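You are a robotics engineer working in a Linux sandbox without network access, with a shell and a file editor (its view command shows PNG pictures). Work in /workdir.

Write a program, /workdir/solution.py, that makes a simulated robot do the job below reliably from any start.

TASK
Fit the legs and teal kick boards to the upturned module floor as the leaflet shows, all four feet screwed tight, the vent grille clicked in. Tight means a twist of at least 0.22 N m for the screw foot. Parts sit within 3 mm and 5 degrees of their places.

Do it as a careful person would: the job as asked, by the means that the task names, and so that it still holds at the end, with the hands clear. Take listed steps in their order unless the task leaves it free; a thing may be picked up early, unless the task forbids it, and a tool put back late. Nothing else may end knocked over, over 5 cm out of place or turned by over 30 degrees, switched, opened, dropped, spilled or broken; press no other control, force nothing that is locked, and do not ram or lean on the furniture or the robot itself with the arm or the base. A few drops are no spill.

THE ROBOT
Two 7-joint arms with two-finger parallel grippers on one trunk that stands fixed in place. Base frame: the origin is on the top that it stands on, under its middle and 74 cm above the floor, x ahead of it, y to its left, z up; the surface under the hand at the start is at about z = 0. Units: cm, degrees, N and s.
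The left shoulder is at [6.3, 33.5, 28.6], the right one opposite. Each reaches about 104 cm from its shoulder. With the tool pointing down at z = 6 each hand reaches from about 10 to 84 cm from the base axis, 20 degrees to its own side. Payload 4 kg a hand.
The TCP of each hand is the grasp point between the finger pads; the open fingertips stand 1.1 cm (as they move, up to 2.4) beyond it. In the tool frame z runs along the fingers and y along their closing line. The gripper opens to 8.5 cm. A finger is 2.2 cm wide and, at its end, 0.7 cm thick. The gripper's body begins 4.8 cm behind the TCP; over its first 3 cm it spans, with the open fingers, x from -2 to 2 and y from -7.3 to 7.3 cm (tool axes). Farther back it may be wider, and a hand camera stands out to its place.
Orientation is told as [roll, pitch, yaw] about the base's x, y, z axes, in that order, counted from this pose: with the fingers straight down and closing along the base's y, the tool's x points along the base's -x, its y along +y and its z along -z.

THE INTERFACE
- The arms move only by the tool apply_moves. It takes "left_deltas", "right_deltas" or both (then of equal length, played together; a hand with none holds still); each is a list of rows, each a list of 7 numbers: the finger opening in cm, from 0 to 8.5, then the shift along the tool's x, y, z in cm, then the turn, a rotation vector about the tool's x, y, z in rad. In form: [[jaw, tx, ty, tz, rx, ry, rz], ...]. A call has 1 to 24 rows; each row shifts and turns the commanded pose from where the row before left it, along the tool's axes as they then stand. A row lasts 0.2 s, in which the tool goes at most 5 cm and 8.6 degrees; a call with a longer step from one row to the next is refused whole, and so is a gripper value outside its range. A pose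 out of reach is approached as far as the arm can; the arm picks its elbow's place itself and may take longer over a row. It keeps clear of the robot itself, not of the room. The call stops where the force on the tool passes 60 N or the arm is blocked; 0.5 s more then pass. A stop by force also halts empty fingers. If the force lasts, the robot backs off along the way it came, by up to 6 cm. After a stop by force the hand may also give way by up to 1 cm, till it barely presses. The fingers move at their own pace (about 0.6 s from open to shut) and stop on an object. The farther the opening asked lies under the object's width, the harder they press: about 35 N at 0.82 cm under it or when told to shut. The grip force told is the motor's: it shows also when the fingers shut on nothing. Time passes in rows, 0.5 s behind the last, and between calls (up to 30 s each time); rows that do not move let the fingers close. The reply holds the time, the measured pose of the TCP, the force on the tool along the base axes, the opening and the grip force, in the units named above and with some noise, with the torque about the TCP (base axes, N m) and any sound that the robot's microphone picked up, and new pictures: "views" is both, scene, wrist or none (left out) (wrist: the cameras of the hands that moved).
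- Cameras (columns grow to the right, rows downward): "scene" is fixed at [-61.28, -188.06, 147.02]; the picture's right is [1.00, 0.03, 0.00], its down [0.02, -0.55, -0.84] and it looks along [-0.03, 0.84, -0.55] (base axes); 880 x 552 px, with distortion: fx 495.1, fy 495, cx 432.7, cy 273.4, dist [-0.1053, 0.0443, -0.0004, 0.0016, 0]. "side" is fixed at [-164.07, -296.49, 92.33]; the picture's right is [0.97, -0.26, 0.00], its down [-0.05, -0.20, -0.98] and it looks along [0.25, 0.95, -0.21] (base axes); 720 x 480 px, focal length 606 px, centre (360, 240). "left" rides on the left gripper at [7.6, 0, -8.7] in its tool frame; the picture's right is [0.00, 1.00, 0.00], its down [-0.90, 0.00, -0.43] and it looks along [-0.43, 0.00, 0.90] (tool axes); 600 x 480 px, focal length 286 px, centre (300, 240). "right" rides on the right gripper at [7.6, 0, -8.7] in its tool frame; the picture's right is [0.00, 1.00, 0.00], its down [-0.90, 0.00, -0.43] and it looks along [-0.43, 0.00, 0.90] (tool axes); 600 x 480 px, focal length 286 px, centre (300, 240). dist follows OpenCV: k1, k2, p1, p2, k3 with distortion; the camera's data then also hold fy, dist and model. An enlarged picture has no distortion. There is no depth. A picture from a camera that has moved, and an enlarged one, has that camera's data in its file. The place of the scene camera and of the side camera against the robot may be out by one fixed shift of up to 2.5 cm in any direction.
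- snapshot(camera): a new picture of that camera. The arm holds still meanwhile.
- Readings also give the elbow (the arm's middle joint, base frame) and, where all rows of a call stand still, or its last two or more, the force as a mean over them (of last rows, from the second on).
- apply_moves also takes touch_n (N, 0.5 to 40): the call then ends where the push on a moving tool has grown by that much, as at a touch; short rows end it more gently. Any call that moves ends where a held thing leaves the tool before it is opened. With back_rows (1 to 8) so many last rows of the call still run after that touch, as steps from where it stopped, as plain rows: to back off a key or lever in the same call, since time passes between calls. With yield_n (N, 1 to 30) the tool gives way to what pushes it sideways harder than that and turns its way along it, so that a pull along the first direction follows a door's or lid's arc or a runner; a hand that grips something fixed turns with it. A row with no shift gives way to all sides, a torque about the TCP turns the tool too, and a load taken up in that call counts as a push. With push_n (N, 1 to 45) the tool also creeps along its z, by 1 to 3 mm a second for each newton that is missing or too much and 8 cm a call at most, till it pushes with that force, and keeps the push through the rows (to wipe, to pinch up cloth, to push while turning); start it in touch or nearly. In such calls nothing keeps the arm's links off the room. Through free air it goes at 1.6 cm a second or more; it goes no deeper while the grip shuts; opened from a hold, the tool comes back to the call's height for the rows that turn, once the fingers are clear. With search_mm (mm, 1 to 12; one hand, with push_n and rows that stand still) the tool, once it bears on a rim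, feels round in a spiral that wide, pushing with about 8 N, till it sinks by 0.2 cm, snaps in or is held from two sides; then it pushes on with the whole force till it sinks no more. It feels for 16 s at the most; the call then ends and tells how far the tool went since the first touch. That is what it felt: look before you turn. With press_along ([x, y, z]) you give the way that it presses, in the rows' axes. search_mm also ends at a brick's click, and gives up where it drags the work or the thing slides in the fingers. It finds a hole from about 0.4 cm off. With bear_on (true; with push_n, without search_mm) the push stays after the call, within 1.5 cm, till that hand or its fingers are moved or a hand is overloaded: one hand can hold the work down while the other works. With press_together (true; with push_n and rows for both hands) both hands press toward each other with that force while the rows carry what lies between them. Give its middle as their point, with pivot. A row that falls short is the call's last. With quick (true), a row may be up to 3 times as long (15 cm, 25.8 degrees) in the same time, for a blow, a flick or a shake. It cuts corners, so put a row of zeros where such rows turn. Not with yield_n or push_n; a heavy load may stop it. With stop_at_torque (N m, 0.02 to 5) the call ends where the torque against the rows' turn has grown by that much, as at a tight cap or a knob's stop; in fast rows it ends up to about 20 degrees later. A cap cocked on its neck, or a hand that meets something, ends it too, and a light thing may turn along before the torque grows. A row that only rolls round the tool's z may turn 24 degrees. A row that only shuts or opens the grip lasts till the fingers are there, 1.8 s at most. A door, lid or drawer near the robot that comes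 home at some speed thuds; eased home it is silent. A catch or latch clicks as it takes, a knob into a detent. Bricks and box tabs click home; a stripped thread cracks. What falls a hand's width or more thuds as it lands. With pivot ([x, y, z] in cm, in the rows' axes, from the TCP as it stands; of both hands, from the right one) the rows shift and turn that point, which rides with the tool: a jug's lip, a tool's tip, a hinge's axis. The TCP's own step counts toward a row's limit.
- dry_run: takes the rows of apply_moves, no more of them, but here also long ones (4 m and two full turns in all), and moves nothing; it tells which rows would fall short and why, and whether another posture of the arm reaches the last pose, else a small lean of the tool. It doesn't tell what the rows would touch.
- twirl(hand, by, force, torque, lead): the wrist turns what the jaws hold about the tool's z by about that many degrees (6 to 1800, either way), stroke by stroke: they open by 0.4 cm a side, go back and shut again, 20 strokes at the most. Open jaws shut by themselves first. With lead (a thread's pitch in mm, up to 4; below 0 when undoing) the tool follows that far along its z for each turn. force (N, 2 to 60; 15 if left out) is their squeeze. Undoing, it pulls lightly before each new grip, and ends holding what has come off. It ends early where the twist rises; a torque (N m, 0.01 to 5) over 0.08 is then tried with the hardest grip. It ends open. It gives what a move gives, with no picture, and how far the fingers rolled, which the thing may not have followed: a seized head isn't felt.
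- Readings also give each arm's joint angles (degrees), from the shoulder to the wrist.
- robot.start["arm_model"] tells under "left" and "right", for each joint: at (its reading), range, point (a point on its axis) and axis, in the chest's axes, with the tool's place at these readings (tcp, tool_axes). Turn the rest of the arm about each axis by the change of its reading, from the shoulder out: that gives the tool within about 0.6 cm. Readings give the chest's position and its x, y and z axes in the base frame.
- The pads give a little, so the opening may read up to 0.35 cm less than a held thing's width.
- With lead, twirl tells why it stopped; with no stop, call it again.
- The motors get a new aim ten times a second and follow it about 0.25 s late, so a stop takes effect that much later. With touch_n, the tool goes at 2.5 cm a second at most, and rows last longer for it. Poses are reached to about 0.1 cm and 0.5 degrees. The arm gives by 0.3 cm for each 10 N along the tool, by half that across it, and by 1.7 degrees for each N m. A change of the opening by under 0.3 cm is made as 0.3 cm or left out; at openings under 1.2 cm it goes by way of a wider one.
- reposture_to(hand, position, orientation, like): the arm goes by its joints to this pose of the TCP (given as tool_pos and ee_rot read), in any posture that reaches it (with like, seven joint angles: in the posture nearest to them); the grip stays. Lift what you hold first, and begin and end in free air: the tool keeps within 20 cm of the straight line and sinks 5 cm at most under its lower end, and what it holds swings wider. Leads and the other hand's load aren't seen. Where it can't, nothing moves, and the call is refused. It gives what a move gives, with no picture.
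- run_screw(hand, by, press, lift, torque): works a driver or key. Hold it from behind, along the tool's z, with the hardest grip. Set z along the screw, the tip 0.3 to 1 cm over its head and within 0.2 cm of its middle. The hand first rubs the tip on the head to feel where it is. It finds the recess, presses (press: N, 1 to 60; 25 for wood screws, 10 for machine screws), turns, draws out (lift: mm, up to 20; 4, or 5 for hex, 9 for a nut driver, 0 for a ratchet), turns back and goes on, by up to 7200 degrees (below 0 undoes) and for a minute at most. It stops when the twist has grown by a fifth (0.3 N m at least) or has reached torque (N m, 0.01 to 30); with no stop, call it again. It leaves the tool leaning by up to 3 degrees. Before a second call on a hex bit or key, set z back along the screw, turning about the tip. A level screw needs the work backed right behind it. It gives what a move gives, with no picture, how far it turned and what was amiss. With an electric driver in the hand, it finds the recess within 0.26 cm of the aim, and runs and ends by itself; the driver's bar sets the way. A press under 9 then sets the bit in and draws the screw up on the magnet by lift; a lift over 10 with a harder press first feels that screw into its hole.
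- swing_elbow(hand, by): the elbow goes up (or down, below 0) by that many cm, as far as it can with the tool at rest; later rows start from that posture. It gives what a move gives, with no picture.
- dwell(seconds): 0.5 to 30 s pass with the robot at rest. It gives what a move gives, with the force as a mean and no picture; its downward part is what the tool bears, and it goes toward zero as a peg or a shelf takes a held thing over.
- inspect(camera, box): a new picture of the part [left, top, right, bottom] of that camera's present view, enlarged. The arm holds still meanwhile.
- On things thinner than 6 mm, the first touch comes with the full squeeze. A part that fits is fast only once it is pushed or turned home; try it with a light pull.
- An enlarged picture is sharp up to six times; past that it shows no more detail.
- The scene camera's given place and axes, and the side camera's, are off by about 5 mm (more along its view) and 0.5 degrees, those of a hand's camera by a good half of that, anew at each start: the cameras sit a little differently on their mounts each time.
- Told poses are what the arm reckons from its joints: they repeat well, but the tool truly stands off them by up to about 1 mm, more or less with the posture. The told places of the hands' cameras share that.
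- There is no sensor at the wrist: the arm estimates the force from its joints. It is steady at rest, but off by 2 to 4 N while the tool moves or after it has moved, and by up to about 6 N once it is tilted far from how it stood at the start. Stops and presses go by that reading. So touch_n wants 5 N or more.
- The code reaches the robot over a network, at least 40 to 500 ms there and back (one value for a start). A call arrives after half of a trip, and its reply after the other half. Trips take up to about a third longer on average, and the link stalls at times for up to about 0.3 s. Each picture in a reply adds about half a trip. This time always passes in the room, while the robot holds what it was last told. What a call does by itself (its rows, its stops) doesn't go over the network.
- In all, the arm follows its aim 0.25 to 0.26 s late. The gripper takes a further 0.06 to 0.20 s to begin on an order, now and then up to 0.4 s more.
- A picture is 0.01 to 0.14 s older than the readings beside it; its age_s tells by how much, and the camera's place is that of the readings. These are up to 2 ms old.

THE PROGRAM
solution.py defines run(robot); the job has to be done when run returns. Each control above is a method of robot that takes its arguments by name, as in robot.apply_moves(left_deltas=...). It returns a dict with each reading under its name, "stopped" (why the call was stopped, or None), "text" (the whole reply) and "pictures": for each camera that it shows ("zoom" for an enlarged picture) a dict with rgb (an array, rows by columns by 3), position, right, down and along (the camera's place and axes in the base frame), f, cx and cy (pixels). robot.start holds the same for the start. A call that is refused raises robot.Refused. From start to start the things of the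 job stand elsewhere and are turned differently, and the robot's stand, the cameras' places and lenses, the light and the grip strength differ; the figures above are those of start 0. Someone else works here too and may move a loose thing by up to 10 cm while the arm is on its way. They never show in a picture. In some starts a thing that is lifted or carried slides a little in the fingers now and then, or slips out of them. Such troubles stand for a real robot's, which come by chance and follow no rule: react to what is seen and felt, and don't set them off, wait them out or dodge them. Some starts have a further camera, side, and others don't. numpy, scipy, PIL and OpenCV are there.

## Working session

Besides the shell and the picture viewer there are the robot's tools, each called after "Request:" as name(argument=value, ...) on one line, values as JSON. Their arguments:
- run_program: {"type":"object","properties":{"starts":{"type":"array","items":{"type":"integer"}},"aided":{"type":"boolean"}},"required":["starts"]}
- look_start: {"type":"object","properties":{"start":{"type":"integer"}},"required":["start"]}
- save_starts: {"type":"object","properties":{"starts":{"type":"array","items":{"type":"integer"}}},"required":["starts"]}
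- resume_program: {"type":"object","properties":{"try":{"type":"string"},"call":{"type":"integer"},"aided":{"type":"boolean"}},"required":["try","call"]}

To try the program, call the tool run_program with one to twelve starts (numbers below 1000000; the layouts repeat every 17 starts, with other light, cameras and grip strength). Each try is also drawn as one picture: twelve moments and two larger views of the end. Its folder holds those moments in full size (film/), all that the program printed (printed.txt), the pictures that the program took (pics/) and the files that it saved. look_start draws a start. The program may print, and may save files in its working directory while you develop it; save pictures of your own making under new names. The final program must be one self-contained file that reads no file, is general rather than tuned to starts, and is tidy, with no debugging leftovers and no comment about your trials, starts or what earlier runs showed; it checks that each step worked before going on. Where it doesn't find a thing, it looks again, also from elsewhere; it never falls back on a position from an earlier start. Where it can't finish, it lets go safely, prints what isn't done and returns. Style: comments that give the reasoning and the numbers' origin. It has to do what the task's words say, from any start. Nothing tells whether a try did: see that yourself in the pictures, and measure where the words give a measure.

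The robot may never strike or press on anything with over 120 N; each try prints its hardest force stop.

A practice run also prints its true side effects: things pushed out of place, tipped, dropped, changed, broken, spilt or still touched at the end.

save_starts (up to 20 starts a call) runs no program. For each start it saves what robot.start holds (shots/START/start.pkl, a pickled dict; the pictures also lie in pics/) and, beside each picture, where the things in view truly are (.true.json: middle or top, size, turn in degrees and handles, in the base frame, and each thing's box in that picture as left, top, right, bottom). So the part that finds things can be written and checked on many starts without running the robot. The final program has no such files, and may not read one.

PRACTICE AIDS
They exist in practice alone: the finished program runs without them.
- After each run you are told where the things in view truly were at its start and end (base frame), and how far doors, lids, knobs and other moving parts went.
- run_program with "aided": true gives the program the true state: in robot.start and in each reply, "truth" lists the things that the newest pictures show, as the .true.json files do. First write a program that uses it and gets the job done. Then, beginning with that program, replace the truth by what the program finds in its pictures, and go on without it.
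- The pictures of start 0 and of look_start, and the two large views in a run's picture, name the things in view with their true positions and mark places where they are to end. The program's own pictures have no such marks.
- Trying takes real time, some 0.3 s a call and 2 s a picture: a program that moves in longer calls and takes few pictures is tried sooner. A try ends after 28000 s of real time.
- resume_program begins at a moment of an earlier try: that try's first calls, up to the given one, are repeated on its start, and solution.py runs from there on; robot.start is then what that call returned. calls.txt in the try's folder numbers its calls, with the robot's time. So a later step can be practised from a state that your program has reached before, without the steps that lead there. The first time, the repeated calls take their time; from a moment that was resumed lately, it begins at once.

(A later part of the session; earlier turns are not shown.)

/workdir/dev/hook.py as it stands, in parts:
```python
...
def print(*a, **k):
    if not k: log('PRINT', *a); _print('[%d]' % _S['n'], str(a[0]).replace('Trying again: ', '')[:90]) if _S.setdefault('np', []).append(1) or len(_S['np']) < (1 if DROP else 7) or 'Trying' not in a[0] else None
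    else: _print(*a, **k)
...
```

View /workdir/runs/052_start415/film.png

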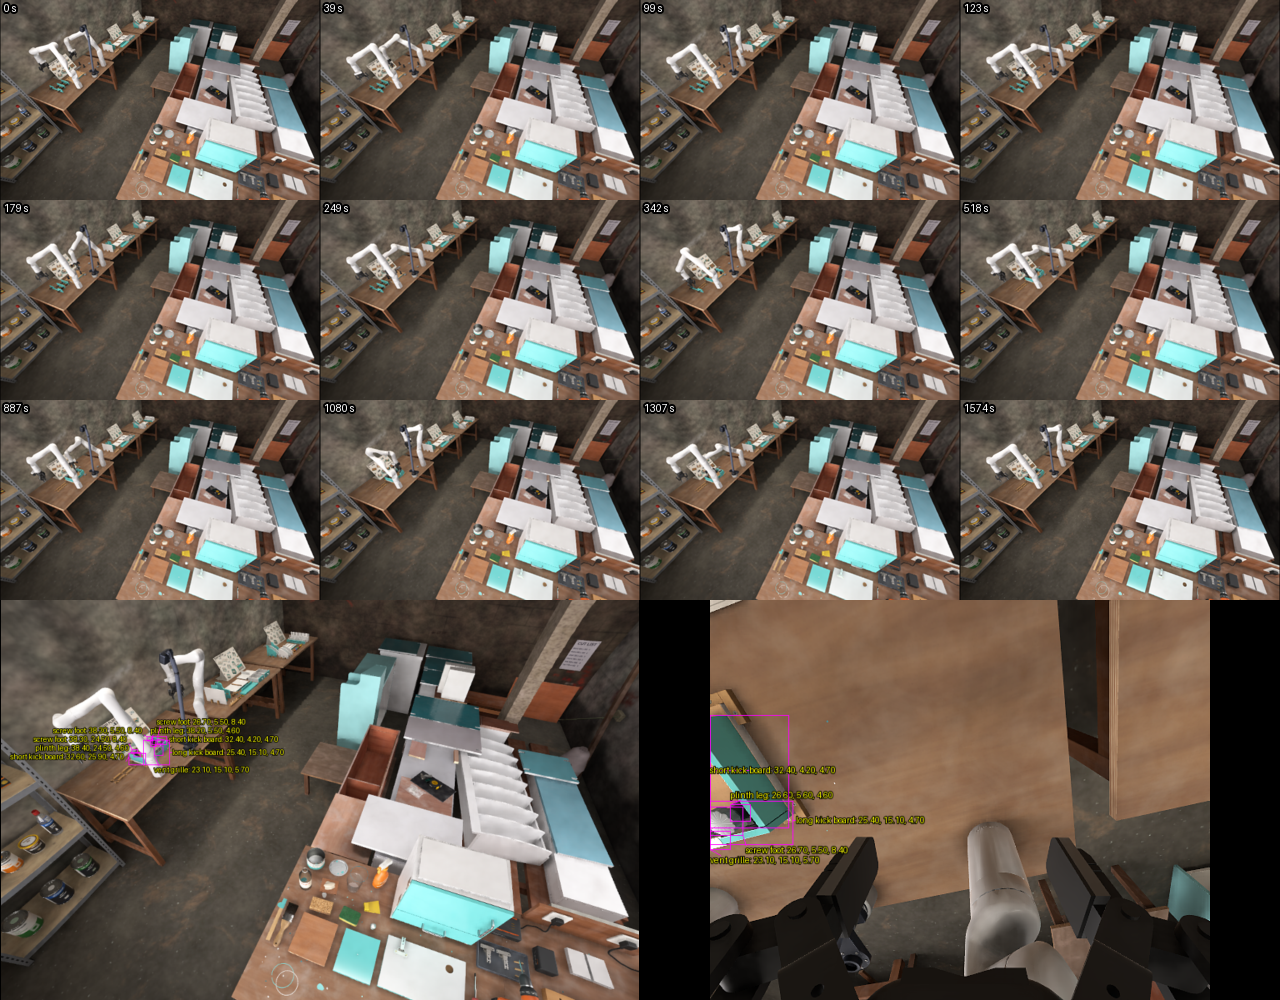

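```bash
cd /workdir && ls runs/052_start415 runs/052_start415/film && ls runs/052_start415/pics | tail -8 && grep -n -i twirl runs/052_start415/calls.txt | cut -c1-400 | head -20; tail -12 runs/052_start415/calls.txt | cut -c1-260
```

```text
runs/052_start415:
calls.txt
film
film.png
pics
printed.txt
solution.py

runs/052_start415/film:
00_0s.png
01_39s.png
02_99s.png
03_123s.png
04_179s.png
05_249s.png
06_342s.png
07_518s.png
08_887s.png
09_1080s.png
10_1307s.png
11_1574s.png
467_right.json
467_right.png
480_right.json
480_right.png
484_left.json
484_left.png
486_left.json
486_left.png
249:249 517.6 s twirl
250:250 577.2 s twirl
251:251 649.6 s twirl
252:252 661.6 s twirl
280:280 772.9 s twirl
281:281 832.5 s twirl
282:282 887.0 s twirl
283:283 899.1 s twirl
316:316 1020.7 s twirl
317:317 1080.1 s twirl
318:318 1139.2 s twirl
319:319 1151.2 s twirl
363:363 1307.2 s twirl
364:364 1367.8 s twirl
365:365 1426.4 s twirl
366:366 1438.3 s twirl
422 1548.5 s apply_moves
423 1549.4 s apply_moves
424 1551.1 s apply_moves
425 1552.4 s apply_moves
426 1553.2 s apply_moves
427 1557.7 s apply_moves
428 1563.4 s apply_moves
429 1565.2 s apply_moves
430 1566.5 s apply_moves
431 1569.2 s apply_moves
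432 1570.1 s apply_moves
433 1573.9 s apply_moves
```

```bash
cd /workdir && python -c "
from PIL import Image
import glob
fs=sorted(glob.glob('runs/052_start415/pics/*.png'))[-4:]
print(fs)
im=Image.new('RGB',(1200,960))
for i,f in enumerate(fs): im.paste(Image.open(f).convert('RGB').resize((600,480)),((i%2)*600,(i//2)*480))
im.save('/tmp/end415.png')
"
```

```text
['runs/052_start415/pics/467_right.png', 'runs/052_start415/pics/480_right.png', 'runs/052_start415/pics/484_left.png', 'runs/052_start415/pics/486_left.png']
```

View /tmp/end415.png

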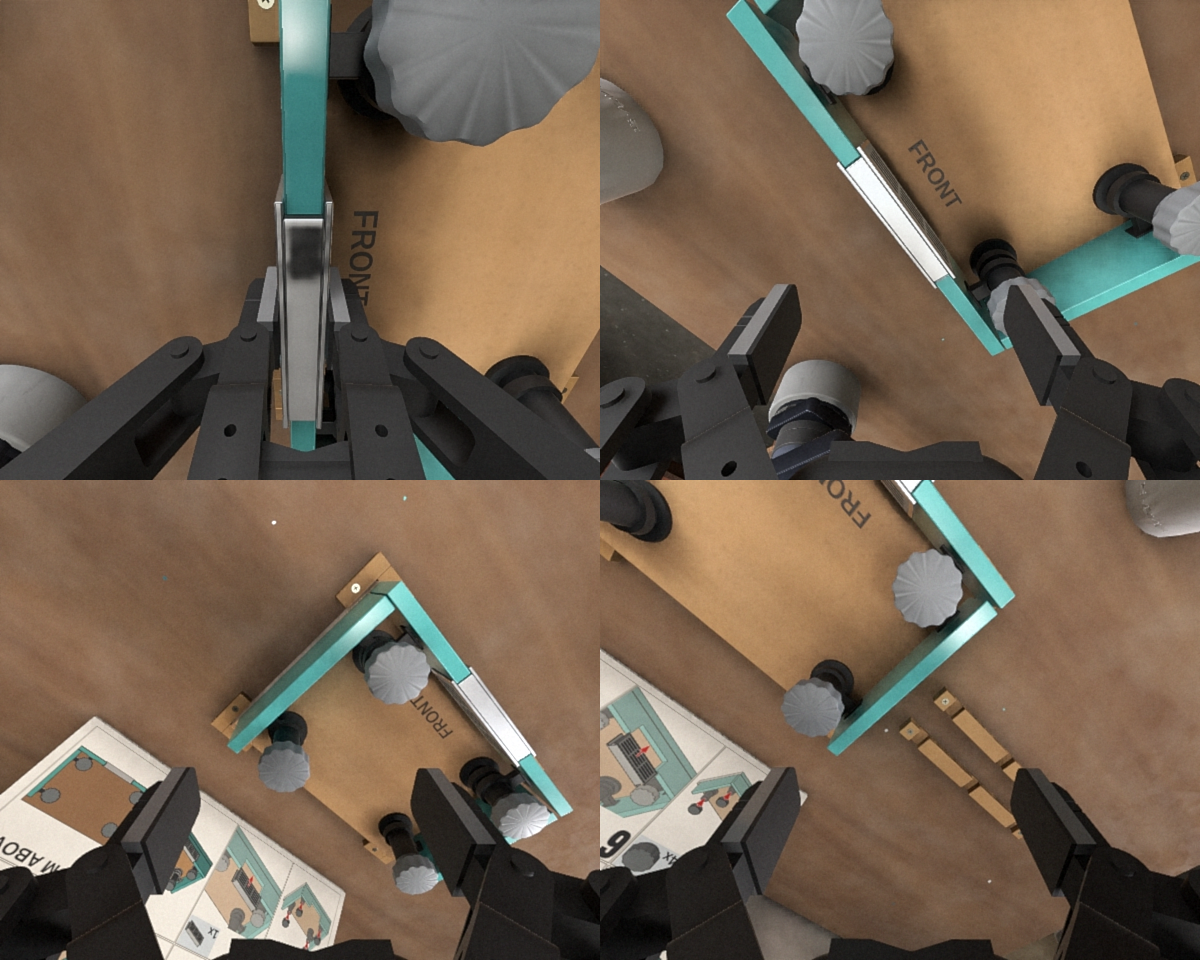

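Request:
run_program(starts=[420,421,422,423,424])

```text
start 420: the program ran to its end; ended at 1675 s after 429 calls; force stops 0; side effects: none; picture: runs/053_start420/film.png
truly, at the start (base frame, cm): plinth leg middle [20.3, -26.4, 2.8], turned -76.0 degrees; plinth leg middle [15.7, -35.5, 2.8], turned 9.0 degrees; plinth leg middle [60.7, -33.0, 2.8], turned 97.0 degrees; plinth leg middle [33.1, -56.9, 2.8], turned 7.0 degrees; short kick board middle [34.5, 18.0, 3.4], turned 0.0 degrees; short kick board middle [34.5, 27.0, 3.4], turned 0.0 degrees; long kick board middle [22.6, 45.2, 2.9], turned -12.0 degrees; screw foot middle [33.3, -33.1, 1.1], turned 158.0 degrees; screw foot middle [23.9, -39.4, 1.1], turned -22.0 degrees; screw foot middle [41.1, -28.0, 1.1], turned 60.0 degrees; screw foot middle [25.7, -47.5, 1.1], turned -44.0 degrees; vent grille middle [45.6, -43.0, 0.9], turned -16.0 degrees; plinth leaflet middle [58.0, -3.6, 13.3], turned -95.0 degrees; module floor middle [32.5, -5.0, 4.3], turned -90.0 degrees
truly, at the end (base frame, cm): plinth leg middle [38.3, 4.5, 4.6], turned -22.0 degrees; plinth leg middle [26.7, -14.5, 4.6], turned 68.0 degrees; plinth leg middle [38.3, -14.5, 4.6], turned 173.0 degrees; plinth leg middle [26.7, 4.5, 4.6], turned 112.0 degrees; short kick board middle [32.5, 5.9, 4.7], turned -180.0 degrees; short kick board middle [32.5, -15.8, 4.7], turned 0.0 degrees; long kick board middle [25.6, -5.0, 4.7], turned -90.0 degrees; screw foot middle [38.3, -14.5, 8.4], turned -164.0 degrees; screw foot middle [26.7, -14.5, 8.4], turned -139.0 degrees; screw foot middle [38.3, 4.5, 8.4], turned 97.0 degrees; screw foot middle [26.7, 4.5, 8.4], turned 34.0 degrees; vent grille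 middle [23.3, -5.0, 5.7], turned 90.0 degrees
Done: legs, kick boards, feet and grille are fitted.

start 421: the program ran to its end; ended at 1622 s after 426 calls; force stops 0; side effects: none; picture: runs/053_start421/film.png
truly, at the start (base frame, cm): plinth leg middle [23.1, 4.7, 2.8], turned -65.0 degrees; plinth leg middle [39.4, 0.8, 2.8], turned -42.0 degrees; plinth leg middle [54.3, -5.1, 2.8], turned -106.0 degrees; plinth leg middle [14.7, -21.0, 2.8], turned -31.0 degrees; short kick board middle [34.5, 48.0, 3.4], turned 0.0 degrees; short kick board middle [34.5, 57.0, 3.4], turned 0.0 degrees; long kick board middle [35.5, 65.8, 3.4], turned 0.0 degrees; screw foot middle [24.9, -4.0, 1.1], turned -3.0 degrees; screw foot middle [8.6, 10.4, 1.1], turned 73.0 degrees; screw foot middle [45.0, -8.9, 1.1], turned 116.0 degrees; vent grille middle [46.7, -19.2, 0.9], turned -116.0 degrees; module floor middle [32.5, 25.0, 4.3], turned -90.0 degrees; plinth leaflet middle [61.9, 21.8, 13.3], turned -88.0 degrees
truly, at the end (base frame, cm): plinth leg middle [38.4, 15.5, 4.6], turned -36.0 degrees; plinth leg middle [38.4, 34.5, 4.6], turned 3.0 degrees; plinth leg middle [26.7, 15.4, 4.6], turned 58.0 degrees; short kick board middle [32.6, 14.0, 4.7], turned 0.0 degrees; short kick board middle [32.6, 35.8, 4.7], turned -180.0 degrees; long kick board middle [25.5, 25.0, 4.7], turned -90.0 degrees; screw foot middle [26.7, 15.5, 8.4], turned 19.0 degrees; screw foot middle [38.3, 34.5, 8.4], turned -41.0 degrees; screw foot middle [26.7, 34.5, 8.4], turned 153.0 degrees; screw foot middle [38.3, 15.5, 8.4], turned 68.0 degrees; vent grille middle [23.2, 25.0, 5.7], turned 90.0 degrees
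Done: legs, kick boards, feet and grille are fitted.

start 422: the program ran to its end; ended at 1643 s after 445 calls; force stops 0; side effects: none; picture: runs/053_start422/film.png
truly, at the start (base frame, cm): plinth leg middle [36.8, -27.5, 2.8], turned -82.0 degrees; plinth leg middle [39.9, -36.1, 2.8], turned 152.0 degrees; plinth leg middle [15.9, -27.2, 2.8], turned -13.0 degrees; plinth leg middle [8.0, -13.1, 2.8], turned -99.0 degrees; short kick board middle [34.5, 18.0, 3.4], turned 0.0 degrees; short kick board middle [34.5, 27.0, 3.4], turned 0.0 degrees; long kick board middle [35.5, 35.8, 3.4], turned 0.0 degrees; screw foot middle [28.7, -40.0, 1.1], turned -117.0 degrees; screw foot middle [44.6, -23.7, 1.1], turned 133.0 degrees; screw foot middle [18.7, -41.2, 1.1], turned -79.0 degrees; screw foot middle [28.3, -29.8, 1.1], turned -105.0 degrees; vent grille middle [33.7, -52.7, 0.9], turned -156.0 degrees; plinth leaflet middle [62.4, -9.0, 13.3], turned -90.0 degrees; module floor middle [32.5, -5.0, 4.3], turned -90.0 degrees
truly, at the end (base frame, cm): plinth leg middle [38.3, -14.5, 4.6], turned -70.0 degrees; plinth leg middle [26.6, 4.6, 4.6], turned -147.0 degrees; plinth leg middle [38.3, 4.5, 4.6], turned 62.0 degrees; plinth leg middle [26.6, -14.4, 4.6], turned -128.0 degrees; short kick board middle [32.5, 6.0, 4.7], turned 180.0 degrees; short kick board middle [32.4, -15.8, 4.7], turned 0.0 degrees; long kick board middle [25.5, -5.0, 4.7], turned -90.0 degrees; screw foot middle [26.6, -14.5, 8.4], turned -101.0 degrees; screw foot middle [38.2, 4.5, 8.4], turned -150.0 degrees; screw foot middle [26.6, 4.5, 8.4], turned -172.0 degrees; screw foot middle [38.2, -14.5, 8.4], turned -122.0 degrees; vent grille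 middle [23.2, -5.0, 5.7], turned 90.0 degrees
Trying again: the foot is not where it was.
Done: legs, kick boards, feet and grille are fitted.

start 423: the program ran to its end; ended at 1642 s after 460 calls; force stops 0; side effects: none; picture: runs/053_start423/film.png
truly, at the start (base frame, cm): plinth leg middle [36.5, -45.3, 2.8], turned 41.0 degrees; plinth leg middle [31.9, -54.2, 2.8], turned -54.0 degrees; plinth leg middle [35.9, -70.7, 2.8], turned -68.0 degrees; plinth leg middle [43.7, -54.6, 2.8], turned -90.0 degrees; short kick board middle [21.2, -0.3, 2.9], turned -112.0 degrees; short kick board middle [43.8, 0.9, 2.9], turned -96.0 degrees; long kick board middle [43.2, 15.3, 2.9], turned 177.0 degrees; screw foot middle [36.2, -61.7, 1.1], turned -108.0 degrees; screw foot middle [21.7, -53.1, 1.1], turned 177.0 degrees; screw foot middle [47.7, -37.6, 1.1], turned -31.0 degrees; screw foot middle [23.6, -62.0, 1.1], turned 157.0 degrees; vent grille middle [6.9, -54.9, 0.9], turned 84.0 degrees; module floor middle [32.5, -25.0, 4.3], turned -90.0 degrees; plinth leaflet middle [62.4, -29.0, 13.3], turned -90.0 degrees
truly, at the end (base frame, cm): plinth leg middle [38.2, -15.6, 4.6], turned 86.0 degrees; plinth leg middle [38.2, -34.5, 4.6], turned -9.0 degrees; plinth leg middle [26.6, -34.5, 4.6], turned -22.0 degrees; plinth leg middle [26.6, -15.5, 4.6], turned -15.0 degrees; short kick board middle [32.4, -14.1, 4.7], turned -180.0 degrees; short kick board middle [32.4, -36.0, 4.7], turned 0.0 degrees; long kick board middle [25.4, -25.1, 4.7], turned -90.0 degrees; screw foot middle [38.3, -34.5, 8.4], turned -161.0 degrees; screw foot middle [26.7, -34.5, 8.4], turned -14.0 degrees; screw foot middle [38.3,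 -15.5, 8.4], turned -4.0 degrees; screw foot middle [26.7, -15.5, 8.4], turned 173.0 degrees; vent grille middle [23.1, -25.1, 5.7], turned 90.0 degrees
Trying again: the foot slipped out of the fingers.
Done: legs, kick boards, feet and grille are fitted.

start 424: the program ran to its end; ended at 1665 s after 433 calls; force stops 0; side effects: none; picture: runs/053_start424/film.png
truly, at the start (base frame, cm): plinth leg middle [11.3, -13.2, 2.8], turned -52.0 degrees; plinth leg middle [25.0, -24.5, 2.8], turned 114.0 degrees; plinth leg middle [48.9, -42.4, 2.8], turned 169.0 degrees; plinth leg middle [20.1, -32.0, 2.8], turned 103.0 degrees; short kick board middle [34.5, 18.0, 3.4], turned 0.0 degrees; short kick board middle [34.5, 27.0, 3.4], turned 0.0 degrees; long kick board middle [31.8, 47.1, 2.9], turned -24.0 degrees; screw foot middle [47.4, 2.3, 1.1], turned 146.0 degrees; screw foot middle [32.7, -39.3, 1.1], turned -18.0 degrees; screw foot middle [47.4, -10.8, 1.1], turned -134.0 degrees; screw foot middle [23.1, -43.8, 1.1], turned 8.0 degrees; vent grille middle [40.8, -37.1, 0.9], turned 71.0 degrees; plinth leaflet middle [62.4, -9.0, 13.3], turned -90.0 degrees; module floor middle [32.5, -5.0, 4.3], turned -90.0 degrees
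truly, at the end (base frame, cm): plinth leg middle [38.2, -14.5, 4.6], turned 113.0 degrees; plinth leg middle [26.6, 4.6, 4.6], turned -107.0 degrees; plinth leg middle [38.2, 4.6, 4.6], turned -152.0 degrees; short kick board middle [32.4, 6.0, 4.7], turned -180.0 degrees; short kick board middle [32.4, -15.9, 4.7], turned 0.0 degrees; long kick board middle [25.4, -5.0, 4.7], turned -90.0 degrees; screw foot middle [26.6, 4.5, 8.4], turned -110.0 degrees; screw foot middle [38.2, 4.5, 8.4], turned 7.0 degrees; screw foot middle [38.2, -14.5, 8.4], turned 99.0 degrees; screw foot middle [26.6, -14.5, 8.4], turned 90.0 degrees; vent grille middle [23.2, -5.0, 5.7], turned 90.0 degrees
Done: legs, kick boards, feet and grille are fitted.
```

```bash
cd /workdir && python -c "
from PIL import Image
import glob
im=Image.new('RGB',(1500,800))
for r,s in enumerate((421,424)):
    fs=sorted(glob.glob(f'runs/053_start{s}/pics/*.png'))[-3:]
    print(fs)
    for i,f in enumerate(fs): im.paste(Image.open(f).convert('RGB').resize((500,400)),(i*500,r*400))
im.save('/tmp/end421.png')
"; grep -n "twirl" solution.py; grep -n -i "snap\|click" solution.py; md5sum solution.py runs/053_start424/solution.py runs/051_start408/solution.py; cat runs/051_start*/printed.txt | sort | uniq -c
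```

```text
['runs/053_start421/pics/472_right.png', 'runs/053_start421/pics/476_left.png', 'runs/053_start421/pics/478_left.png']
['runs/053_start424/pics/480_left.png', 'runs/053_start424/pics/483_right.png', 'runs/053_start424/pics/486_left.png']
1793:            reply = arm.call('twirl', hand=arm.name, by=1080, force=15, torque=TIGHT, lead=PITCH)
1729:        """Screws down or clicks in a part that stands in its place, and checks it."""
1732:        fast = part.kind is FOOT and self.tighten(arm, part) or part.kind is GRILLE and self.click(arm, part)
1755:    def click(self, arm, grille):
1767:            clicked, too_high = 'snap' in arm.heard or 'click' in arm.heard, arm.T[2, 3] - home[2, 3]
1768:            if clicked or too_high > 0.8:  # so high it is cocked, and more force would only wedge it
1772:        if clicked or too_high < 0.22:
1778:        raise Setback('the grille did not click in', grille.middle)
bfcdad852439d12c8c1b3e6cb2532711  solution.py
bfcdad852439d12c8c1b3e6cb2532711  runs/053_start424/solution.py
bfcdad852439d12c8c1b3e6cb2532711  runs/051_start408/solution.py
      6 Done: legs, kick boards, feet and grille are fitted.
      1 Trying again: the foot is not where it was.
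```

View /tmp/end421.png

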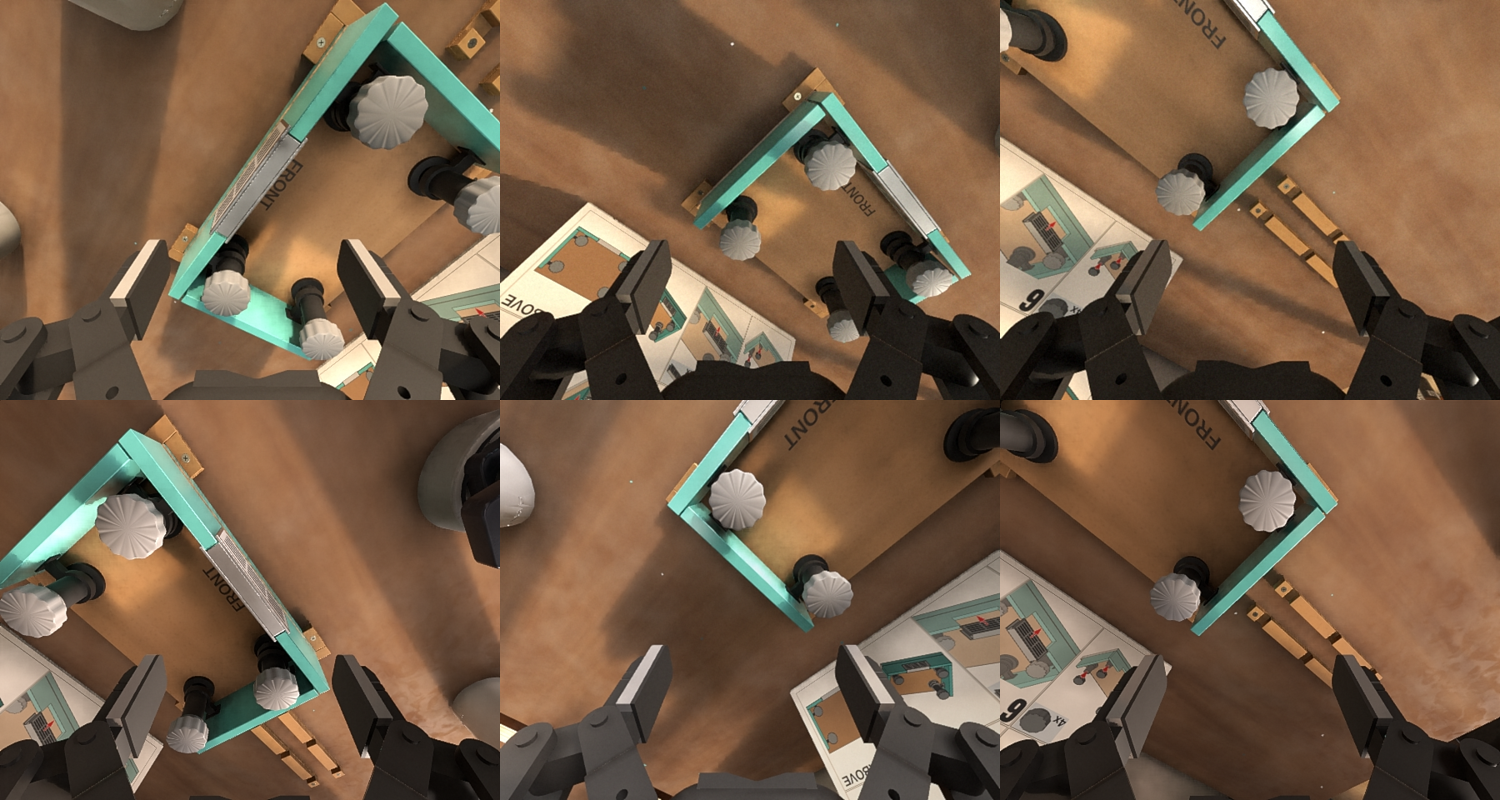

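```bash
cd /workdir && sed -n 1725,1892p solution.py; grep -n "^TIGHT\|^PITCH" solution.py
```

```text
        arm.release()
        self.secure(arm, part, self.floor.T @ local)

    def secure(self, arm, part, place):
        """Screws down or clicks in a part that stands in its place, and checks it."""
        part.T, self.placed = place, True
        self.fitted.append(part)
        fast = part.kind is FOOT and self.tighten(arm, part) or part.kind is GRILLE and self.click(arm, part)
        arm.back_off(STAND_OFF)
        self.verify(part, fast, self.look(arm))

    def verify(self, part, fast, view):
        """Checks a part that has just been fitted; if in doubt, from other sides too. One that is
        not in its place counts as loose again, unless a pull at it would lift the whole floor."""
        kind, found = part.kind, None
        for heading in (90, 270, None):
            good, seen = self.in_place(part, view)
            if good and (fast or kind is not FOOT):
                return
            found = seen or found
            view = heading and self.view_of(part.middle, heading + np.array([0, -45, 45]), 16)
        if fast:
            self.flaws.append(f'a {kind.name} is not seen in its place')
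            return
        self.fitted.remove(part)
        if found:
            found.doubtful = True
            self.loose.append(found)
        raise Setback(f'the {kind.name} is not in its place', part.middle)

    def click(self, arm, grille):
        """Presses the grille home with the shut fingertips, no harder than it takes for its catch
        to be heard. One that will not go home counts as loose again."""
        # Set askew, the tips bridge the channel of a grille that is upside down.
        tools = grille.T @ spin(Z, np.array([35, 145, 215, 325])) @ tool_at(0, 0, 3.9 + fingertip(0), 0)
        home = tools[(norm(arm.joints(tools) - arm.posture(), axis=1) + 30 * arm.strain(tools)).argmin()]
        arm.back_off(STAND_OFF)
        arm.set_jaw(0.0)
        arm.settle(pose(2.5 * Z) @ home)
        arm.line(home, CREEP, touch_n=TOUCH)
        for force in (20, 30, 40):
            arm.line(pose(-1.6 * Z) @ home, CREEP / 2, touch_n=force)
            clicked, too_high = 'snap' in arm.heard or 'click' in arm.heard, arm.T[2, 3] - home[2, 3]
            if clicked or too_high > 0.8:  # so high it is cocked, and more force would only wedge it
                break
        arm.rise(2)
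        arm.set_jaw(OPEN)
        if clicked or too_high < 0.22:
            return True
        # Upside down it has no channel to take the board's edge, and stands 0.45 cm too high.
        grille.T, grille.doubtful = pose(too_high * Z) @ grille.T @ GRILLE_FLIP, too_high > 0.8
        self.fitted.remove(grille)
        self.loose.append(grille)
        raise Setback('the grille did not click in', grille.middle)

    def start_thread(self, arm):
        """Turns the foot in about its own axis, which need not be the tool's, under a light push."""
        step = inv(arm.T) @ arm.load.T @ spin(Z, -7) @ arm.grip.T
        rows = int(np.clip((150 - arm.posture()[5]) / 7, 1, 24))
        arm.play([step] * rows, push_n=6)

    def tighten(self, arm, foot):
        """Screws the foot down till the twist stops it, and then once more to see that it holds.
        Tells whether it has stayed on its stud."""
        square = pose(0.55 * Z) @ foot.T @ FOOT.symmetry @ SQUARE.T
        arm.set_jaw(SQUARE.opening)
        arm.settle(square[gap(arm.T, square)[1].argmin()])
        for _ in range(6):
            reply = arm.call('twirl', hand=arm.name, by=1080, force=15, torque=TIGHT, lead=PITCH)
            arm.jaw = arm.width
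            if arm.width < SQUARE.width - 0.6:
                return False
            if 'torque' in (reply['stopped'] or '') and abs(reply['fingers rolled']) < 20:
                return True
        self.flaws.append('a foot is not tight')
        return True

    def bring_on(self, arm, afresh):
        """Fits the held part if this grip can, else passes it to the other hand, else sets it
        down to be taken anew; with afresh, sets it down in any case."""
        if not afresh:
            _, place = self.seating(arm, arm.load, arm.grip)
            if place is not None:
                return self.insert(arm, place)
            _, meeting, grip = self.passing(arm, arm.load, arm.grip)
            if meeting is not None:
                return self.pass_over(arm, meeting, grip)
        arm.load.doubtful |= afresh
        self.failed.append(self.choice)
        self.set_down(arm, self.useful_place(arm))

    def fit_part(self, kind):
        """Fits one part of this kind, whatever it takes on the way."""
        goal, last_seen, mishaps = len(self.fitted) + 1, self.floor.middle, 0
        self.failed, self.placed = [], False
        for _ in range(ATTEMPTS):
            arm = next((arm for arm in self.arms if arm.load), None)
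            if arm is None:
                self.search(kind, last_seen)
                parts, mishaps = [part for part in self.loose if part.kind is kind], 0
                if not parts:
                    raise Setback(f'a {kind.name} is nowhere to be found')
            try:
                # The grille tilts in the fingers at any mishap; on the bench it comes square again.
                self.bring_on(arm, afresh=mishaps > (0 if kind is GRILLE else 2)) if arm else self.pick(parts)
            except Setback as setback:
                print(f'Trying again: {setback}.')
                mishaps += 1
                if setback.spot is not None:
                    last_seen = setback.spot
                if self.choice:
                    self.failed.append(self.choice)
            if len(self.fitted) == goal:
                return
        raise Setback(f'a {kind.name} could not be fitted')

    def straighten(self, board):
        """Looks at a short board once more, since a knock may have left it leaning. A pinch where
        it should stand sets it upright."""
        for heading in (0, 180, 90, 270):
            with suppress(Setback):
                if self.in_place(board, self.view_of(board.middle, heading + np.array([0, -45, 45]), 16))[0]:
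                    return
                chosen = self.choose([board], [self.staying])
                if chosen:
                    _, arm, grip, _ = chosen
                    self.park(self.other(arm))
                    arm.set_jaw(grip.opening + 1.5)
                    self.travel(arm, board.T @ grip.T @ pose(-STAND_OFF * Z))
                    if self.take(arm, board, grip):
                        arm.release()
                        arm.back_off(STAND_OFF)
        self.flaws.append('a short board is not seen upright')

    def clear_away(self):
        """Puts down what a hand still holds, and parks both."""
        for arm in self.arms:
            for _ in range(3):
                with suppress(Setback):
                    if arm.load:
                        self.set_down(arm, self.useful_place(arm))
            with suppress(Setback):
                if arm.load:  # then gently on to whatever is under it
                    self.lower(arm, 0)
                    arm.release()
                    arm.back_off(STAND_OFF)
        for arm in self.arms:
            with suppress(Setback):
                self.park(arm)


def run(robot):
    job = Job(robot)
    try:
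        job.survey()
        for kind, count in KIT.items():
            for _ in range(count):
                job.fit_part(kind)
        for board in [part for part in job.fitted if part.kind is SHORT]:
            job.straighten(board)
    except Setback as setback:
        done = [part.kind for part in job.fitted]
        left = ', '.join(f'{count - done.count(kind)} x {kind.name}'
                         for kind, count in KIT.items() if done.count(kind) < count)
        job.flaws.append(f'{setback}; still to be fitted: {left}')
    if job.floor:
        job.clear_away()
    print('Not done: ' + '; '.join(job.flaws) if job.flaws else 'Done: legs, kick boards, feet and grille are fitted.')
1558:PITCH = 1.25  # mm, measured on a foot as it goes down
1559:TIGHT = 0.65  # N m; the 0.22 asked for, with room for the twist reading's error of 0.3
```

```bash
cd /workdir && ls runs | tail -40; f=$(ls -d runs/047_* | head -1); grep -i -m6 "twirl\|tight" $f/printed.txt | cut -c1-500; ls $f; grep -n "class Arm" -A75 solution.py | head -130
```

```text
043_start323
043_start324
043_start325
043_start326
043_start327
043_start328
043_start329
043_start330
043_start331
044_start328
045_start328
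046_start321
047_start340
047_start342
047_start344
047_start346
047_start348
047_start350
047_start352
047_start354
048_start328
049_start354
050_start346
051_start408
051_start409
051_start410
051_start411
051_start412
051_start413
052_start414
052_start415
052_start416
052_start417
052_start418
052_start419
053_start420
053_start421
053_start422
053_start423
053_start424
calls.txt
film
film.png
log.txt
pics
printed.txt
r0057.pkl
r0100.pkl
r0242.pkl
r0287.pkl
s0036.pkl
s0081.pkl
s0123.pkl
s0146.pkl
s0169.pkl
s0193.pkl
s0222.pkl
s0265.pkl
s0324.pkl
s0354.pkl
s0401.pkl
s0451.pkl
solution.py
v0004.pkl
v0007.pkl
v0011.pkl
v0013.pkl
v0015.pkl
v0018.pkl
v0020.pkl
v0022.pkl
v0025.pkl
v0027.pkl
v0029.pkl
v0032.pkl
v0034.pkl
v0036.pkl
v0040.pkl
v0045.pkl
v0049.pkl
v0051.pkl
v0054.pkl
v0057.pkl
v0060.pkl
v0065.pkl
v0067.pkl
v0071.pkl
v0075.pkl
v0078.pkl
v0081.pkl
v0084.pkl
v0089.pkl
v0093.pkl
v0095.pkl
v0097.pkl
v0100.pkl
v0103.pkl
v0108.pkl
v0110.pkl
v0114.pkl
v0120.pkl
v0123.pkl
v0126.pkl
v0131.pkl
v0133.pkl
v0137.pkl
v0143.pkl
v0146.pkl
v0149.pkl
v0154.pkl
v0156.pkl
v0160.pkl
v0166.pkl
v0169.pkl
v0173.pkl
v0178.pkl
v0180.pkl
v0184.pkl
v0190.pkl
v0193.pkl
v0196.pkl
v0201.pkl
v0205.pkl
v0209.pkl
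v0213.pkl
v0219.pkl
v0222.pkl
v0226.pkl
v0231.pkl
v0235.pkl
v0237.pkl
v0240.pkl
v0242.pkl
v0245.pkl
v0250.pkl
v0252.pkl
v0256.pkl
v0262.pkl
v0265.pkl
v0269.pkl
v0274.pkl
v0279.pkl
v0282.pkl
v0284.pkl
v0287.pkl
v0290.pkl
v0295.pkl
v0297.pkl
v0301.pkl
v0305.pkl
v0312.pkl
v0324.pkl
v0328.pkl
v0333.pkl
v0335.pkl
v0338.pkl
v0344.pkl
v0354.pkl
v0357.pkl
v0362.pkl
v0364.pkl
v0373.pkl
v0378.pkl
v0380.pkl
v0382.pkl
v0389.pkl
v0401.pkl
v0405.pkl
v0410.pkl
v0412.pkl
v0421.pkl
v0426.pkl
v0428.pkl
v0432.pkl
v0439.pkl
v0451.pkl
v0454.pkl
v0456.pkl
v0460.pkl
v0465.pkl
v0469.pkl
v0470.pkl
v0476.pkl
v0477.pkl
v0481.pkl
v0485.pkl
v0489.pkl
v0503.pkl
v0518.pkl
v0523.pkl
v0529.pkl
v0530.pkl
v0536.pkl
v0537.pkl
v0541.pkl
v0545.pkl
v0549.pkl
v0560.pkl
v0572.pkl
762:class Arm:
763-    """One arm. The robot picks the elbow's place itself, so plans are made for the plain
764-    elbow-up posture, in which the arm has six joints and one solution for each pose."""
765-
766-    # Joint ranges as told, for base, shoulder, elbow, forearm roll, wrist bend, wrist roll.
767-    # The wrist bend is kept on one side of straight, and short of where the camera comes
768-    # near the forearm. The base keeps from turning backward, which would wind up the arm.
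769-    LOW = np.array([-125, -120, 8, -170, -1, -172])
770-    HIGH = np.array([125, 120, 143, 170, 105, 172])
771-    ROW = 4.6, 8.0  # a little under the longest row allowed
772-
773-    def __init__(self, robot, name, readings):
774-        self.robot, self.name, self.readings = robot, name, readings
775-        model = robot.start['arm_model'][name]
776-        points = np.array(model['point']) + robot.start['chest position']
777-        self.shoulder = np.r_[points[0, :2], points[1, 2]]
778-        self.upper, self.fore = norm(points[3] - points[1]), norm(points[5] - points[3])
779-        self.hand = norm(np.array(model['tcp']) - model['point'][5])
780-        self.base_sign = np.sign(model['axis'][0][2])
781-        self.roll_sign = np.sign(np.dot(model['axis'][6], model['tool_axes'][2]))
782-        self.jaw = OPEN
783-        self.mount = UPRIGHT  # how the camera really sits, against its told place
784-        self.warmth = None  # of the bench's colour, as this camera sees it
785-        self.heard = ''  # the sounds during its moves
786-        self.load = self.grip = None  # the part in the hand, and how it is held
787-
788-    def reading(self, name):
789-        return np.array(self.readings[f'{self.name}_{name}'])
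790-
791-    @property
792-    def T(self):
793-        turn = Rotation.from_euler('xyz', self.reading('ee_rot'), degrees=True)
794-        return pose(self.reading('tool_pos'), turn.as_rotvec(degrees=True)) @ DOWN
795-
796-    @property
797-    def width(self):
798-        return float(self.reading('grip_width'))
799-
800-    @property
801-    def winding(self):
802-        """How far the upper arm is rolled, which in the planned posture it is not."""
803-        return abs(self.reading('joint angles')[2])
804-
805-    def joints(self, T):
806-        w = T[..., :3, 3] - self.hand * T[..., :3, 2] - self.shoulder
807-        bend = np.arccos(np.clip(((w * w).sum(axis=-1) - self.upper ** 2 - self.fore ** 2)
808-                                 / (2 * self.upper * self.fore), -1, 1))
809-        heading = np.arctan2(w[..., 1], w[..., 0])
810-        rise = (np.arctan2(np.hypot(w[..., 0], w[..., 1]), w[..., 2])
811-                - np.arctan2(self.fore * np.sin(bend), self.upper + self.fore * np.cos(bend)))
812-        W = spin(Y, -np.degrees(rise + bend)) @ spin(Z, -np.degrees(heading)) @ T @ spin(Z, 180)
813-        return np.degrees(np.stack([heading, rise, bend, np.arctan2(W[..., 1, 2], W[..., 0, 2]),
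814-                                    np.arccos(np.clip(W[..., 2, 2], -1, 1)),
815-                                    np.arctan2(W[..., 2, 1], -W[..., 2, 0])], axis=-1))
816-
817-    def frames(self, q):
818-        """The poses of elbow and tool at these joint angles."""
819-        q = np.moveaxis(q, -1, 0)
820-        elbow = pose(self.shoulder) @ spin(Z, q[0]) @ spin(Y, q[1]) @ pose(self.upper * Z) @ spin(Y, q[2])
821-        return elbow, (elbow @ pose(self.fore * Z) @ spin(Z, q[3]) @ spin(Y, q[4]) @ spin(Z, q[5] + 180)
822-                       @ pose(self.hand * Z))
823-
824-    def strain(self, T):
825-        """0 for a comfortable pose, rising to about 1 at a joint's limit, infinite beyond."""
826-        q = self.joints(T)
827-        room = np.minimum(q - self.LOW, self.HIGH - q)
828-        tight = np.maximum(0, 1 - room / [35, 20, 12, 60, 15, 30]) ** 2
829-        return np.where(room.min(axis=-1) > 0, tight.sum(axis=-1), np.inf)
830-
831-    def posture(self):
832-        """The present joint angles, with the wrist roll on the side where it really is."""
833-        q = self.joints(self.T)
834-        q[5] += 360 * np.round((self.roll_sign * self.reading('joint angles')[6] - q[5]) / 360)
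835-        return q
836-
837-    def sweep(self, a, b, rows=1.0):
```

```bash
cd /workdir && cp solution.py dev/final_solution.py && grep -n "^SQUARE\|^FOOT\|^GRILLE\|^OPEN\|^STAND_OFF\|^CREEP\|^TOUCH" -A2 solution.py | head -60; sed -n 837,935p solution.py; grep -n "def tool_at" -A10 solution.py; tail -3 runs/052_start414/calls.txt runs/053_start423/calls.txt; grep -i -m4 "twirl" runs/047_start340/log.txt | cut -c1-600
```

```text
297:FOOT = Kind('foot', tube(0, 0, (0.6, 2.1), 2.12, GREY) + tube(0, 0, (0, 0.6), 1.6, GREY, 0.4),
298-            rests=(0, 180, 90), symmetry=24, marks=[circle(1.6, 0.6)])
299-SHORT = Kind('short board', box(8.5, 0.6, (0, 5.8), TEAL) + rings(5.8, 3.9, (1.2, 1.9)),
--
303:GRILLE = Kind('grille', box(4.95, 0.65, (0.45, 3.9), GREY)
304-              + box(5.5, (0.65, 0.9), (0, 3.9), GREY) + box(5.5, (-0.9, -0.65), (0, 3.9), GREY),
305-              rests=(90, 0, 180), usual=2, symmetry=2, marks=ENDS, pattern=SLOTS)
306:GRILLE_FLIP = pose(3.9 * Z, 180 * Y)  # top and bottom swapped
307-# The leaflet stands like a tent; its printed side faces -x.
308-LEAFLET = Kind('leaflet', join(link((0, y, 0), (0, 0, 26.5), 0.05, 21) for y in (9.65, -9.65)).moved(spin(Z, 90)))
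--
751:OPEN = 8.5  # the fingers' widest opening
752-
753-
--
1015:STAND_OFF = 6.0  # from where the hand comes straight in to a grip
1016-
1017-
--
1556:TOUCH = 8.0  # N; the force reading is off by up to 4 N while the arm moves
1557:CREEP = 0.25  # cm a row where the part may meet something: the stop's delay then adds under 10 N
1558-PITCH = 1.25  # mm, measured on a foot as it goes down
1559-TIGHT = 0.65  # N m; the 0.22 asked for, with room for the twist reading's error of 0.3
--
1561:SQUARE = min(GRIPS[FOOT], key=lambda grip: grip.cost)
1562-
1563-
    def sweep(self, a, b, rows=1.0):
        """The tool's poses, so many rows apart, as the joints go evenly from a to b."""
        fine = self.frames(np.linspace(a, b, 21))[1]
        n = max(1, int(np.ceil(20 / rows * (np.array(gap(fine[:-1], fine[1:])).T / self.ROW).max())))
        return self.frames(np.linspace(a, b, n + 1))[1][1:]

    def limbs(self, T=None):
        """Base, upper arm and forearm as they stand now, or would with the tool at T.
        The tubes are 9 cm thick."""
        elbow = self.reading('elbow') if T is None else self.frames(self.joints(T))[0][:3, 3]
        wrist = apply(self.T if T is None else T, -self.hand * Z[None])[0]
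        return (tube(*self.shoulder[:2], (0, self.shoulder[2] + 5), 5.2)
                + link(self.shoulder, elbow, 5.2) + link(elbow, wrist, 4.8))

    def body(self, T=None):
        opening = round(min(self.width, OPEN), 1)
        return self.limbs(T) + gripper(opening).moved(self.T if T is None else T)

    def call(self, method, **arguments):
        try:
            reply = getattr(self.robot, method)(**arguments)
        except self.robot.Refused as refusal:
            raise Setback(f'the robot refused a move ({refusal})')
        self.readings.update(reply)
        self.heard += str(reply.get('heard', ''))
        if self.load:
            self.load.T = self.T @ self.grip.hold
            if self.jaw == 0 and self.width < self.grip.width - 0.6:
                part, self.load = self.load, None
                raise Setback(f'the {part.kind.name} slipped out of the fingers', part.middle)
        return reply

    def play(self, moves, **options):
        """Runs moves, given as poses in the tool frame, and tells why they were stopped."""
        rows = [[self.jaw, *D[:3, 3].tolist(), *np.radians(turn_of(D)).tolist()] for D in moves]
        return self.call('apply_moves', **{self.name + '_deltas': rows}, **options)

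    def follow(self, path, **options):
        """Goes along poses that lie a row apart. Returns why it was stopped, or None."""
        for i in range(0, len(path), 24):
            poses = np.concatenate([self.T[None], path[i:i + 24]])
            if (np.array(gap(poses[0], poses[1])) > (4.95, 8.55)).any():
                return 'off its path'
            stopped = self.play(inv(poses[:-1]) @ poses[1:], **options)['stopped']
            if stopped:
                return stopped

    def line(self, goal, step=ROW[0], **options):
        """Goes straight to the goal, in rows of at most this length."""
        start = self.T
        D = inv(start) @ goal
        n = max(1, int(np.ceil(max(np.array(gap(start, goal)) / (step, self.ROW[1])))))
        share = np.arange(1, n + 1)[:, None] / n
        return self.follow(start @ pose(share * D[:3, 3], share * turn_of(D)), **options)

    def settle(self, goal):
        """One move ends up to 1 mm off; a correction or two bring that to 0.4 mm."""
        for _ in range(3):
            if (np.array(gap(self.T, goal)) < (0.04, 0.3)).all():
                break
            self.line(goal)

    def unwind(self):
        """Brings the arm back to the planned posture. The first and third joints can be wound
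        against each other till one runs into its end; with the upper arm about upright they
        share an axis, and unwind with the tool nearly at rest."""
        q = self.posture()
        if self.winding > 50 and abs(q[1]) < 13 and self.T[2, 3] > 28:
            like = np.insert(q * [self.base_sign, 1, 1, 0, 1, self.roll_sign], 2, 0)
            with suppress(Setback):
                self.call('reposture_to', hand=self.name, position=self.reading('tool_pos').tolist(),
                          orientation=self.reading('ee_rot').tolist(), like=like.tolist())
        if norm(self.limbs().T[1, :3, 3] - self.limbs(self.T).T[1, :3, 3]) > 5:
            self.call('swing_elbow', hand=self.name, by=20)

    def set_jaw(self, opening):
        self.jaw = opening
        self.play([UPRIGHT])

    def close(self, part, grip):
        """Shuts the fingers on the part. They read up to 0.35 cm less than its width."""
        self.set_jaw(0.0)
        if not -0.45 < self.width - grip.width < 0.25:
            self.set_jaw(grip.opening)
            return False
        self.load, self.grip = part, grip
        return True

    def release(self):
        self.load = None
        self.set_jaw(self.grip.opening)

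    def back_off(self, by):
        self.line(self.T @ pose(-by * Z))

    def rise(self, by):
        self.line(pose(by * Z) @ self.T)


1018:def tool_at(x, y, z, yaw, lean=0.0):
1019-    """A tool pose that points down. The camera looks toward the heading yaw; a lean swings
1020-    the fingers that way too, which lifts the camera's side."""
1021-    return pose((x, y, z), yaw * Z) @ DOWN @ spin(Y, -lean)
1022-
1023-
1024-def drawn_back(T):
1025-    """The tool at T and on its straight way there."""
1026-    return T @ pose(np.outer([0, 0.5, 1], -STAND_OFF * Z))
1027-
1028-
319 675s    . l twirl 0 {'by': 1080, 'force': 15, 'torque': 0.65, 'lead': 1.25} [ 38.37 -14.47  10.76] F [1.2 0.9 1.8] w 6.15  fingers rolled: 770.0 | strokes: 5
320 736s    . l twirl 0 {'by': 1080, 'force': 15, 'torque': 0.65, 'lead': 1.25} [ 38.46 -14.54  10.63] F [-0.4  1.2  0.5] w 6.09  fingers rolled: 720.0 | strokes: 5
321 801s    . l twirl 0 {'by': 1080, 'force': 15, 'torque': 0.65, 'lead': 1.25} [ 38.35 -14.59  10.51] F [0.8 0.3 1.2] w 5.98 the twist at the wrist rose to the torque asked for fingers rolled: 558.0 | strokes: 6
322 813s    . l twirl 0 {'by': 1080, 'force': 15, 'torque': 0.65, 'lead': 1.25} [ 38.31 -14.62  10.5 ] F [-0.6  0.1  0.4] w 5.98 the twist at the wrist rose to the torque asked for fingers rolled: 1.0 | strokes: 2tail: option used in invalid context -- 3
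```

```bash
cd /workdir && cat > dev/gauge.py <<'EOF'
import numpy as np
def run(robot):
    cy = CY
    def go(rows, **k): return robot.apply_moves(right_deltas=rows, **k)
    def rest(): return robot.dwell(seconds=0.6)
    def down(jaw, by):
        n = int(np.ceil(abs(by) / 2)); return go([[jaw, 0, 0, by / n, 0, 0, 0]] * n)
    def to(x, y, yaw, jaw):
        robot.reposture_to(hand='right', position=[x, y, 22], orientation=[0, 0, yaw])
        go([[jaw, 0, 0, 0, 0, 0, 0]])
    for x in (38.27, 26.65):
        for y in (cy - 9.5, cy + 9.5):
            to(x, y, 0, 6.0); down(6.0, 11.5)
            go([[0, 0, 0, 0, 0, 0, 0]])
            r = rest(); m0, a0 = r['right_moment'][2], r['right_ee_rot'][2]
            log = []
            for i in range(12):
                go([[0, 0, 0, 0, 0, 0, np.radians(0.6)]])
                r = rest(); m = r['right_moment'][2] - m0
                log.append((round(a0 - r['right_ee_rot'][2], 1), round(m, 2)))
                if abs(m) > 0.4: break
            print('foot', x, y, 'width', r['right_grip_width'], '(deg clockwise, N m):', log)
            go([[6.0, 0, 0, 0, 0, 0, 0]]); down(6.0, -11.5)
    to(23.2, cy, 90, 3.5); down(3.5, 14.2)
    go([[0, 0, 0, 0, 0, 0, 0]])
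    r = rest(); f0, z0 = r['right_force'][2], r['right_tool_pos'][2]
    log = []
    for i in range(8):
        go([[0, 0, 0, -0.06, 0, 0, 0]])
        r = rest(); log.append((round(r['right_tool_pos'][2] - z0, 2), round(r['right_force'][2] - f0, 1)))
        if r['right_force'][2] - f0 < -4: break
    print('grille width', r['right_grip_width'], '(cm up, N):', log)
    go([[3.5, 0, 0, 0, 0, 0, 0]]); down(3.5, -14)
EOF
sed 's/cy = CY/cy = -5.0/' dev/gauge.py > solution.py; tail -n 2 runs/052_start414/calls.txt; tail -n 2 runs/053_start423/calls.txt
```

```text
512 1877.6 s apply_moves
513 1881.2 s apply_moves
459 1637.8 s apply_moves
460 1641.5 s apply_moves
```

Request:
resume_program(try="052_start414", call=513)

```text
start 414: the program ran to its end; ended at 2040 s after 97 calls; force stops 0; side effects: none; picture: runs/054_start414/film.png
truly, at the start (base frame, cm): plinth leg middle [46.2, -18.7, 2.8], turned 171.0 degrees; plinth leg middle [30.7, -28.2, 2.8], turned 101.0 degrees; plinth leg middle [17.2, -14.2, 2.8], turned 44.0 degrees; plinth leg middle [37.6, -45.7, 2.8], turned 59.0 degrees; short kick board middle [34.5, 18.0, 3.4], turned 0.0 degrees; short kick board middle [47.3, 31.5, 2.9], turned -23.0 degrees; long kick board middle [34.5, 45.8, 2.9], turned -6.0 degrees; screw foot middle [43.8, -34.7, 1.1], turned -125.0 degrees; screw foot middle [25.3, -43.3, 1.1], turned 107.0 degrees; screw foot middle [23.3, -31.1, 1.1], turned 81.0 degrees; screw foot middle [15.9, -24.4, 1.1], turned -35.0 degrees; vent grille middle [40.6, -25.7, 0.9], turned 25.0 degrees; plinth leaflet middle [60.7, 0.1, 13.3], turned -88.0 degrees; module floor middle [32.5, -5.0, 4.3], turned -90.0 degrees
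truly, at the end (base frame, cm): plinth leg middle [26.7, 4.5, 4.6], turned -175.0 degrees; plinth leg middle [26.7, -14.5, 4.6], turned 131.0 degrees; plinth leg middle [38.3, 4.6, 4.6], turned 29.0 degrees; plinth leg middle [38.4, -14.5, 4.6], turned 99.0 degrees; short kick board middle [32.5, 6.0, 4.7], turned -180.0 degrees; short kick board middle [32.6, -15.9, 4.7], turned 0.0 degrees; long kick board middle [25.5, -5.0, 4.7], turned -90.0 degrees; screw foot middle [38.4, 4.5, 8.4], turned -117.0 degrees; screw foot middle [26.8, 4.5, 8.4], turned 105.0 degrees; screw foot middle [38.4, -14.5, 8.4], turned 90.0 degrees; screw foot middle [26.8, -14.5, 8.4], turned 130.0 degrees; vent grille middle [23.2, -5.0, 5.7], turned 90.0 degrees; module floor middle [32.6, -5.0, 4.3], turned -90.0 degrees; plinth leaflet middle [60.7, 0.1, 13.3], turned -88.0 degrees
foot 38.27 -14.5 width 4.29 (deg clockwise, N m): [(0.4, -0.14), (0.8, -0.29), (1.4, -0.36), (2.1, -0.23), (2.6, -0.43)]
foot 38.27 4.5 width 3.96 (deg clockwise, N m): [(0.7, 0.17), (1.4, 0.04), (1.6, -0.27), (2.3, 0.01), (2.8, 0.2), (3.2, 0.22), (3.7, 0.64)]
foot 26.65 -14.5 width 4.29 (deg clockwise, N m): [(0.5, 0.44)]
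foot 26.65 4.5 width 3.99 (deg clockwise, N m): [(0.5, 0.07), (1.2, -0.02), (1.7, -0.05), (2.4, 0.01), (3.1, 0.0), (3.8, 0.33), (4.4, 0.37), (5.1, -0.06), (5.7, -0.03), (6.2, 0.46)]
grille width 1.82 (cm up, N): [(0.06, -0.3), (0.16, 0.0), (0.2, -1.1), (0.27, -1.3), (0.35, -0.4), (0.35, -0.3), (0.45, -0.8), (0.45, -0.8)]
```

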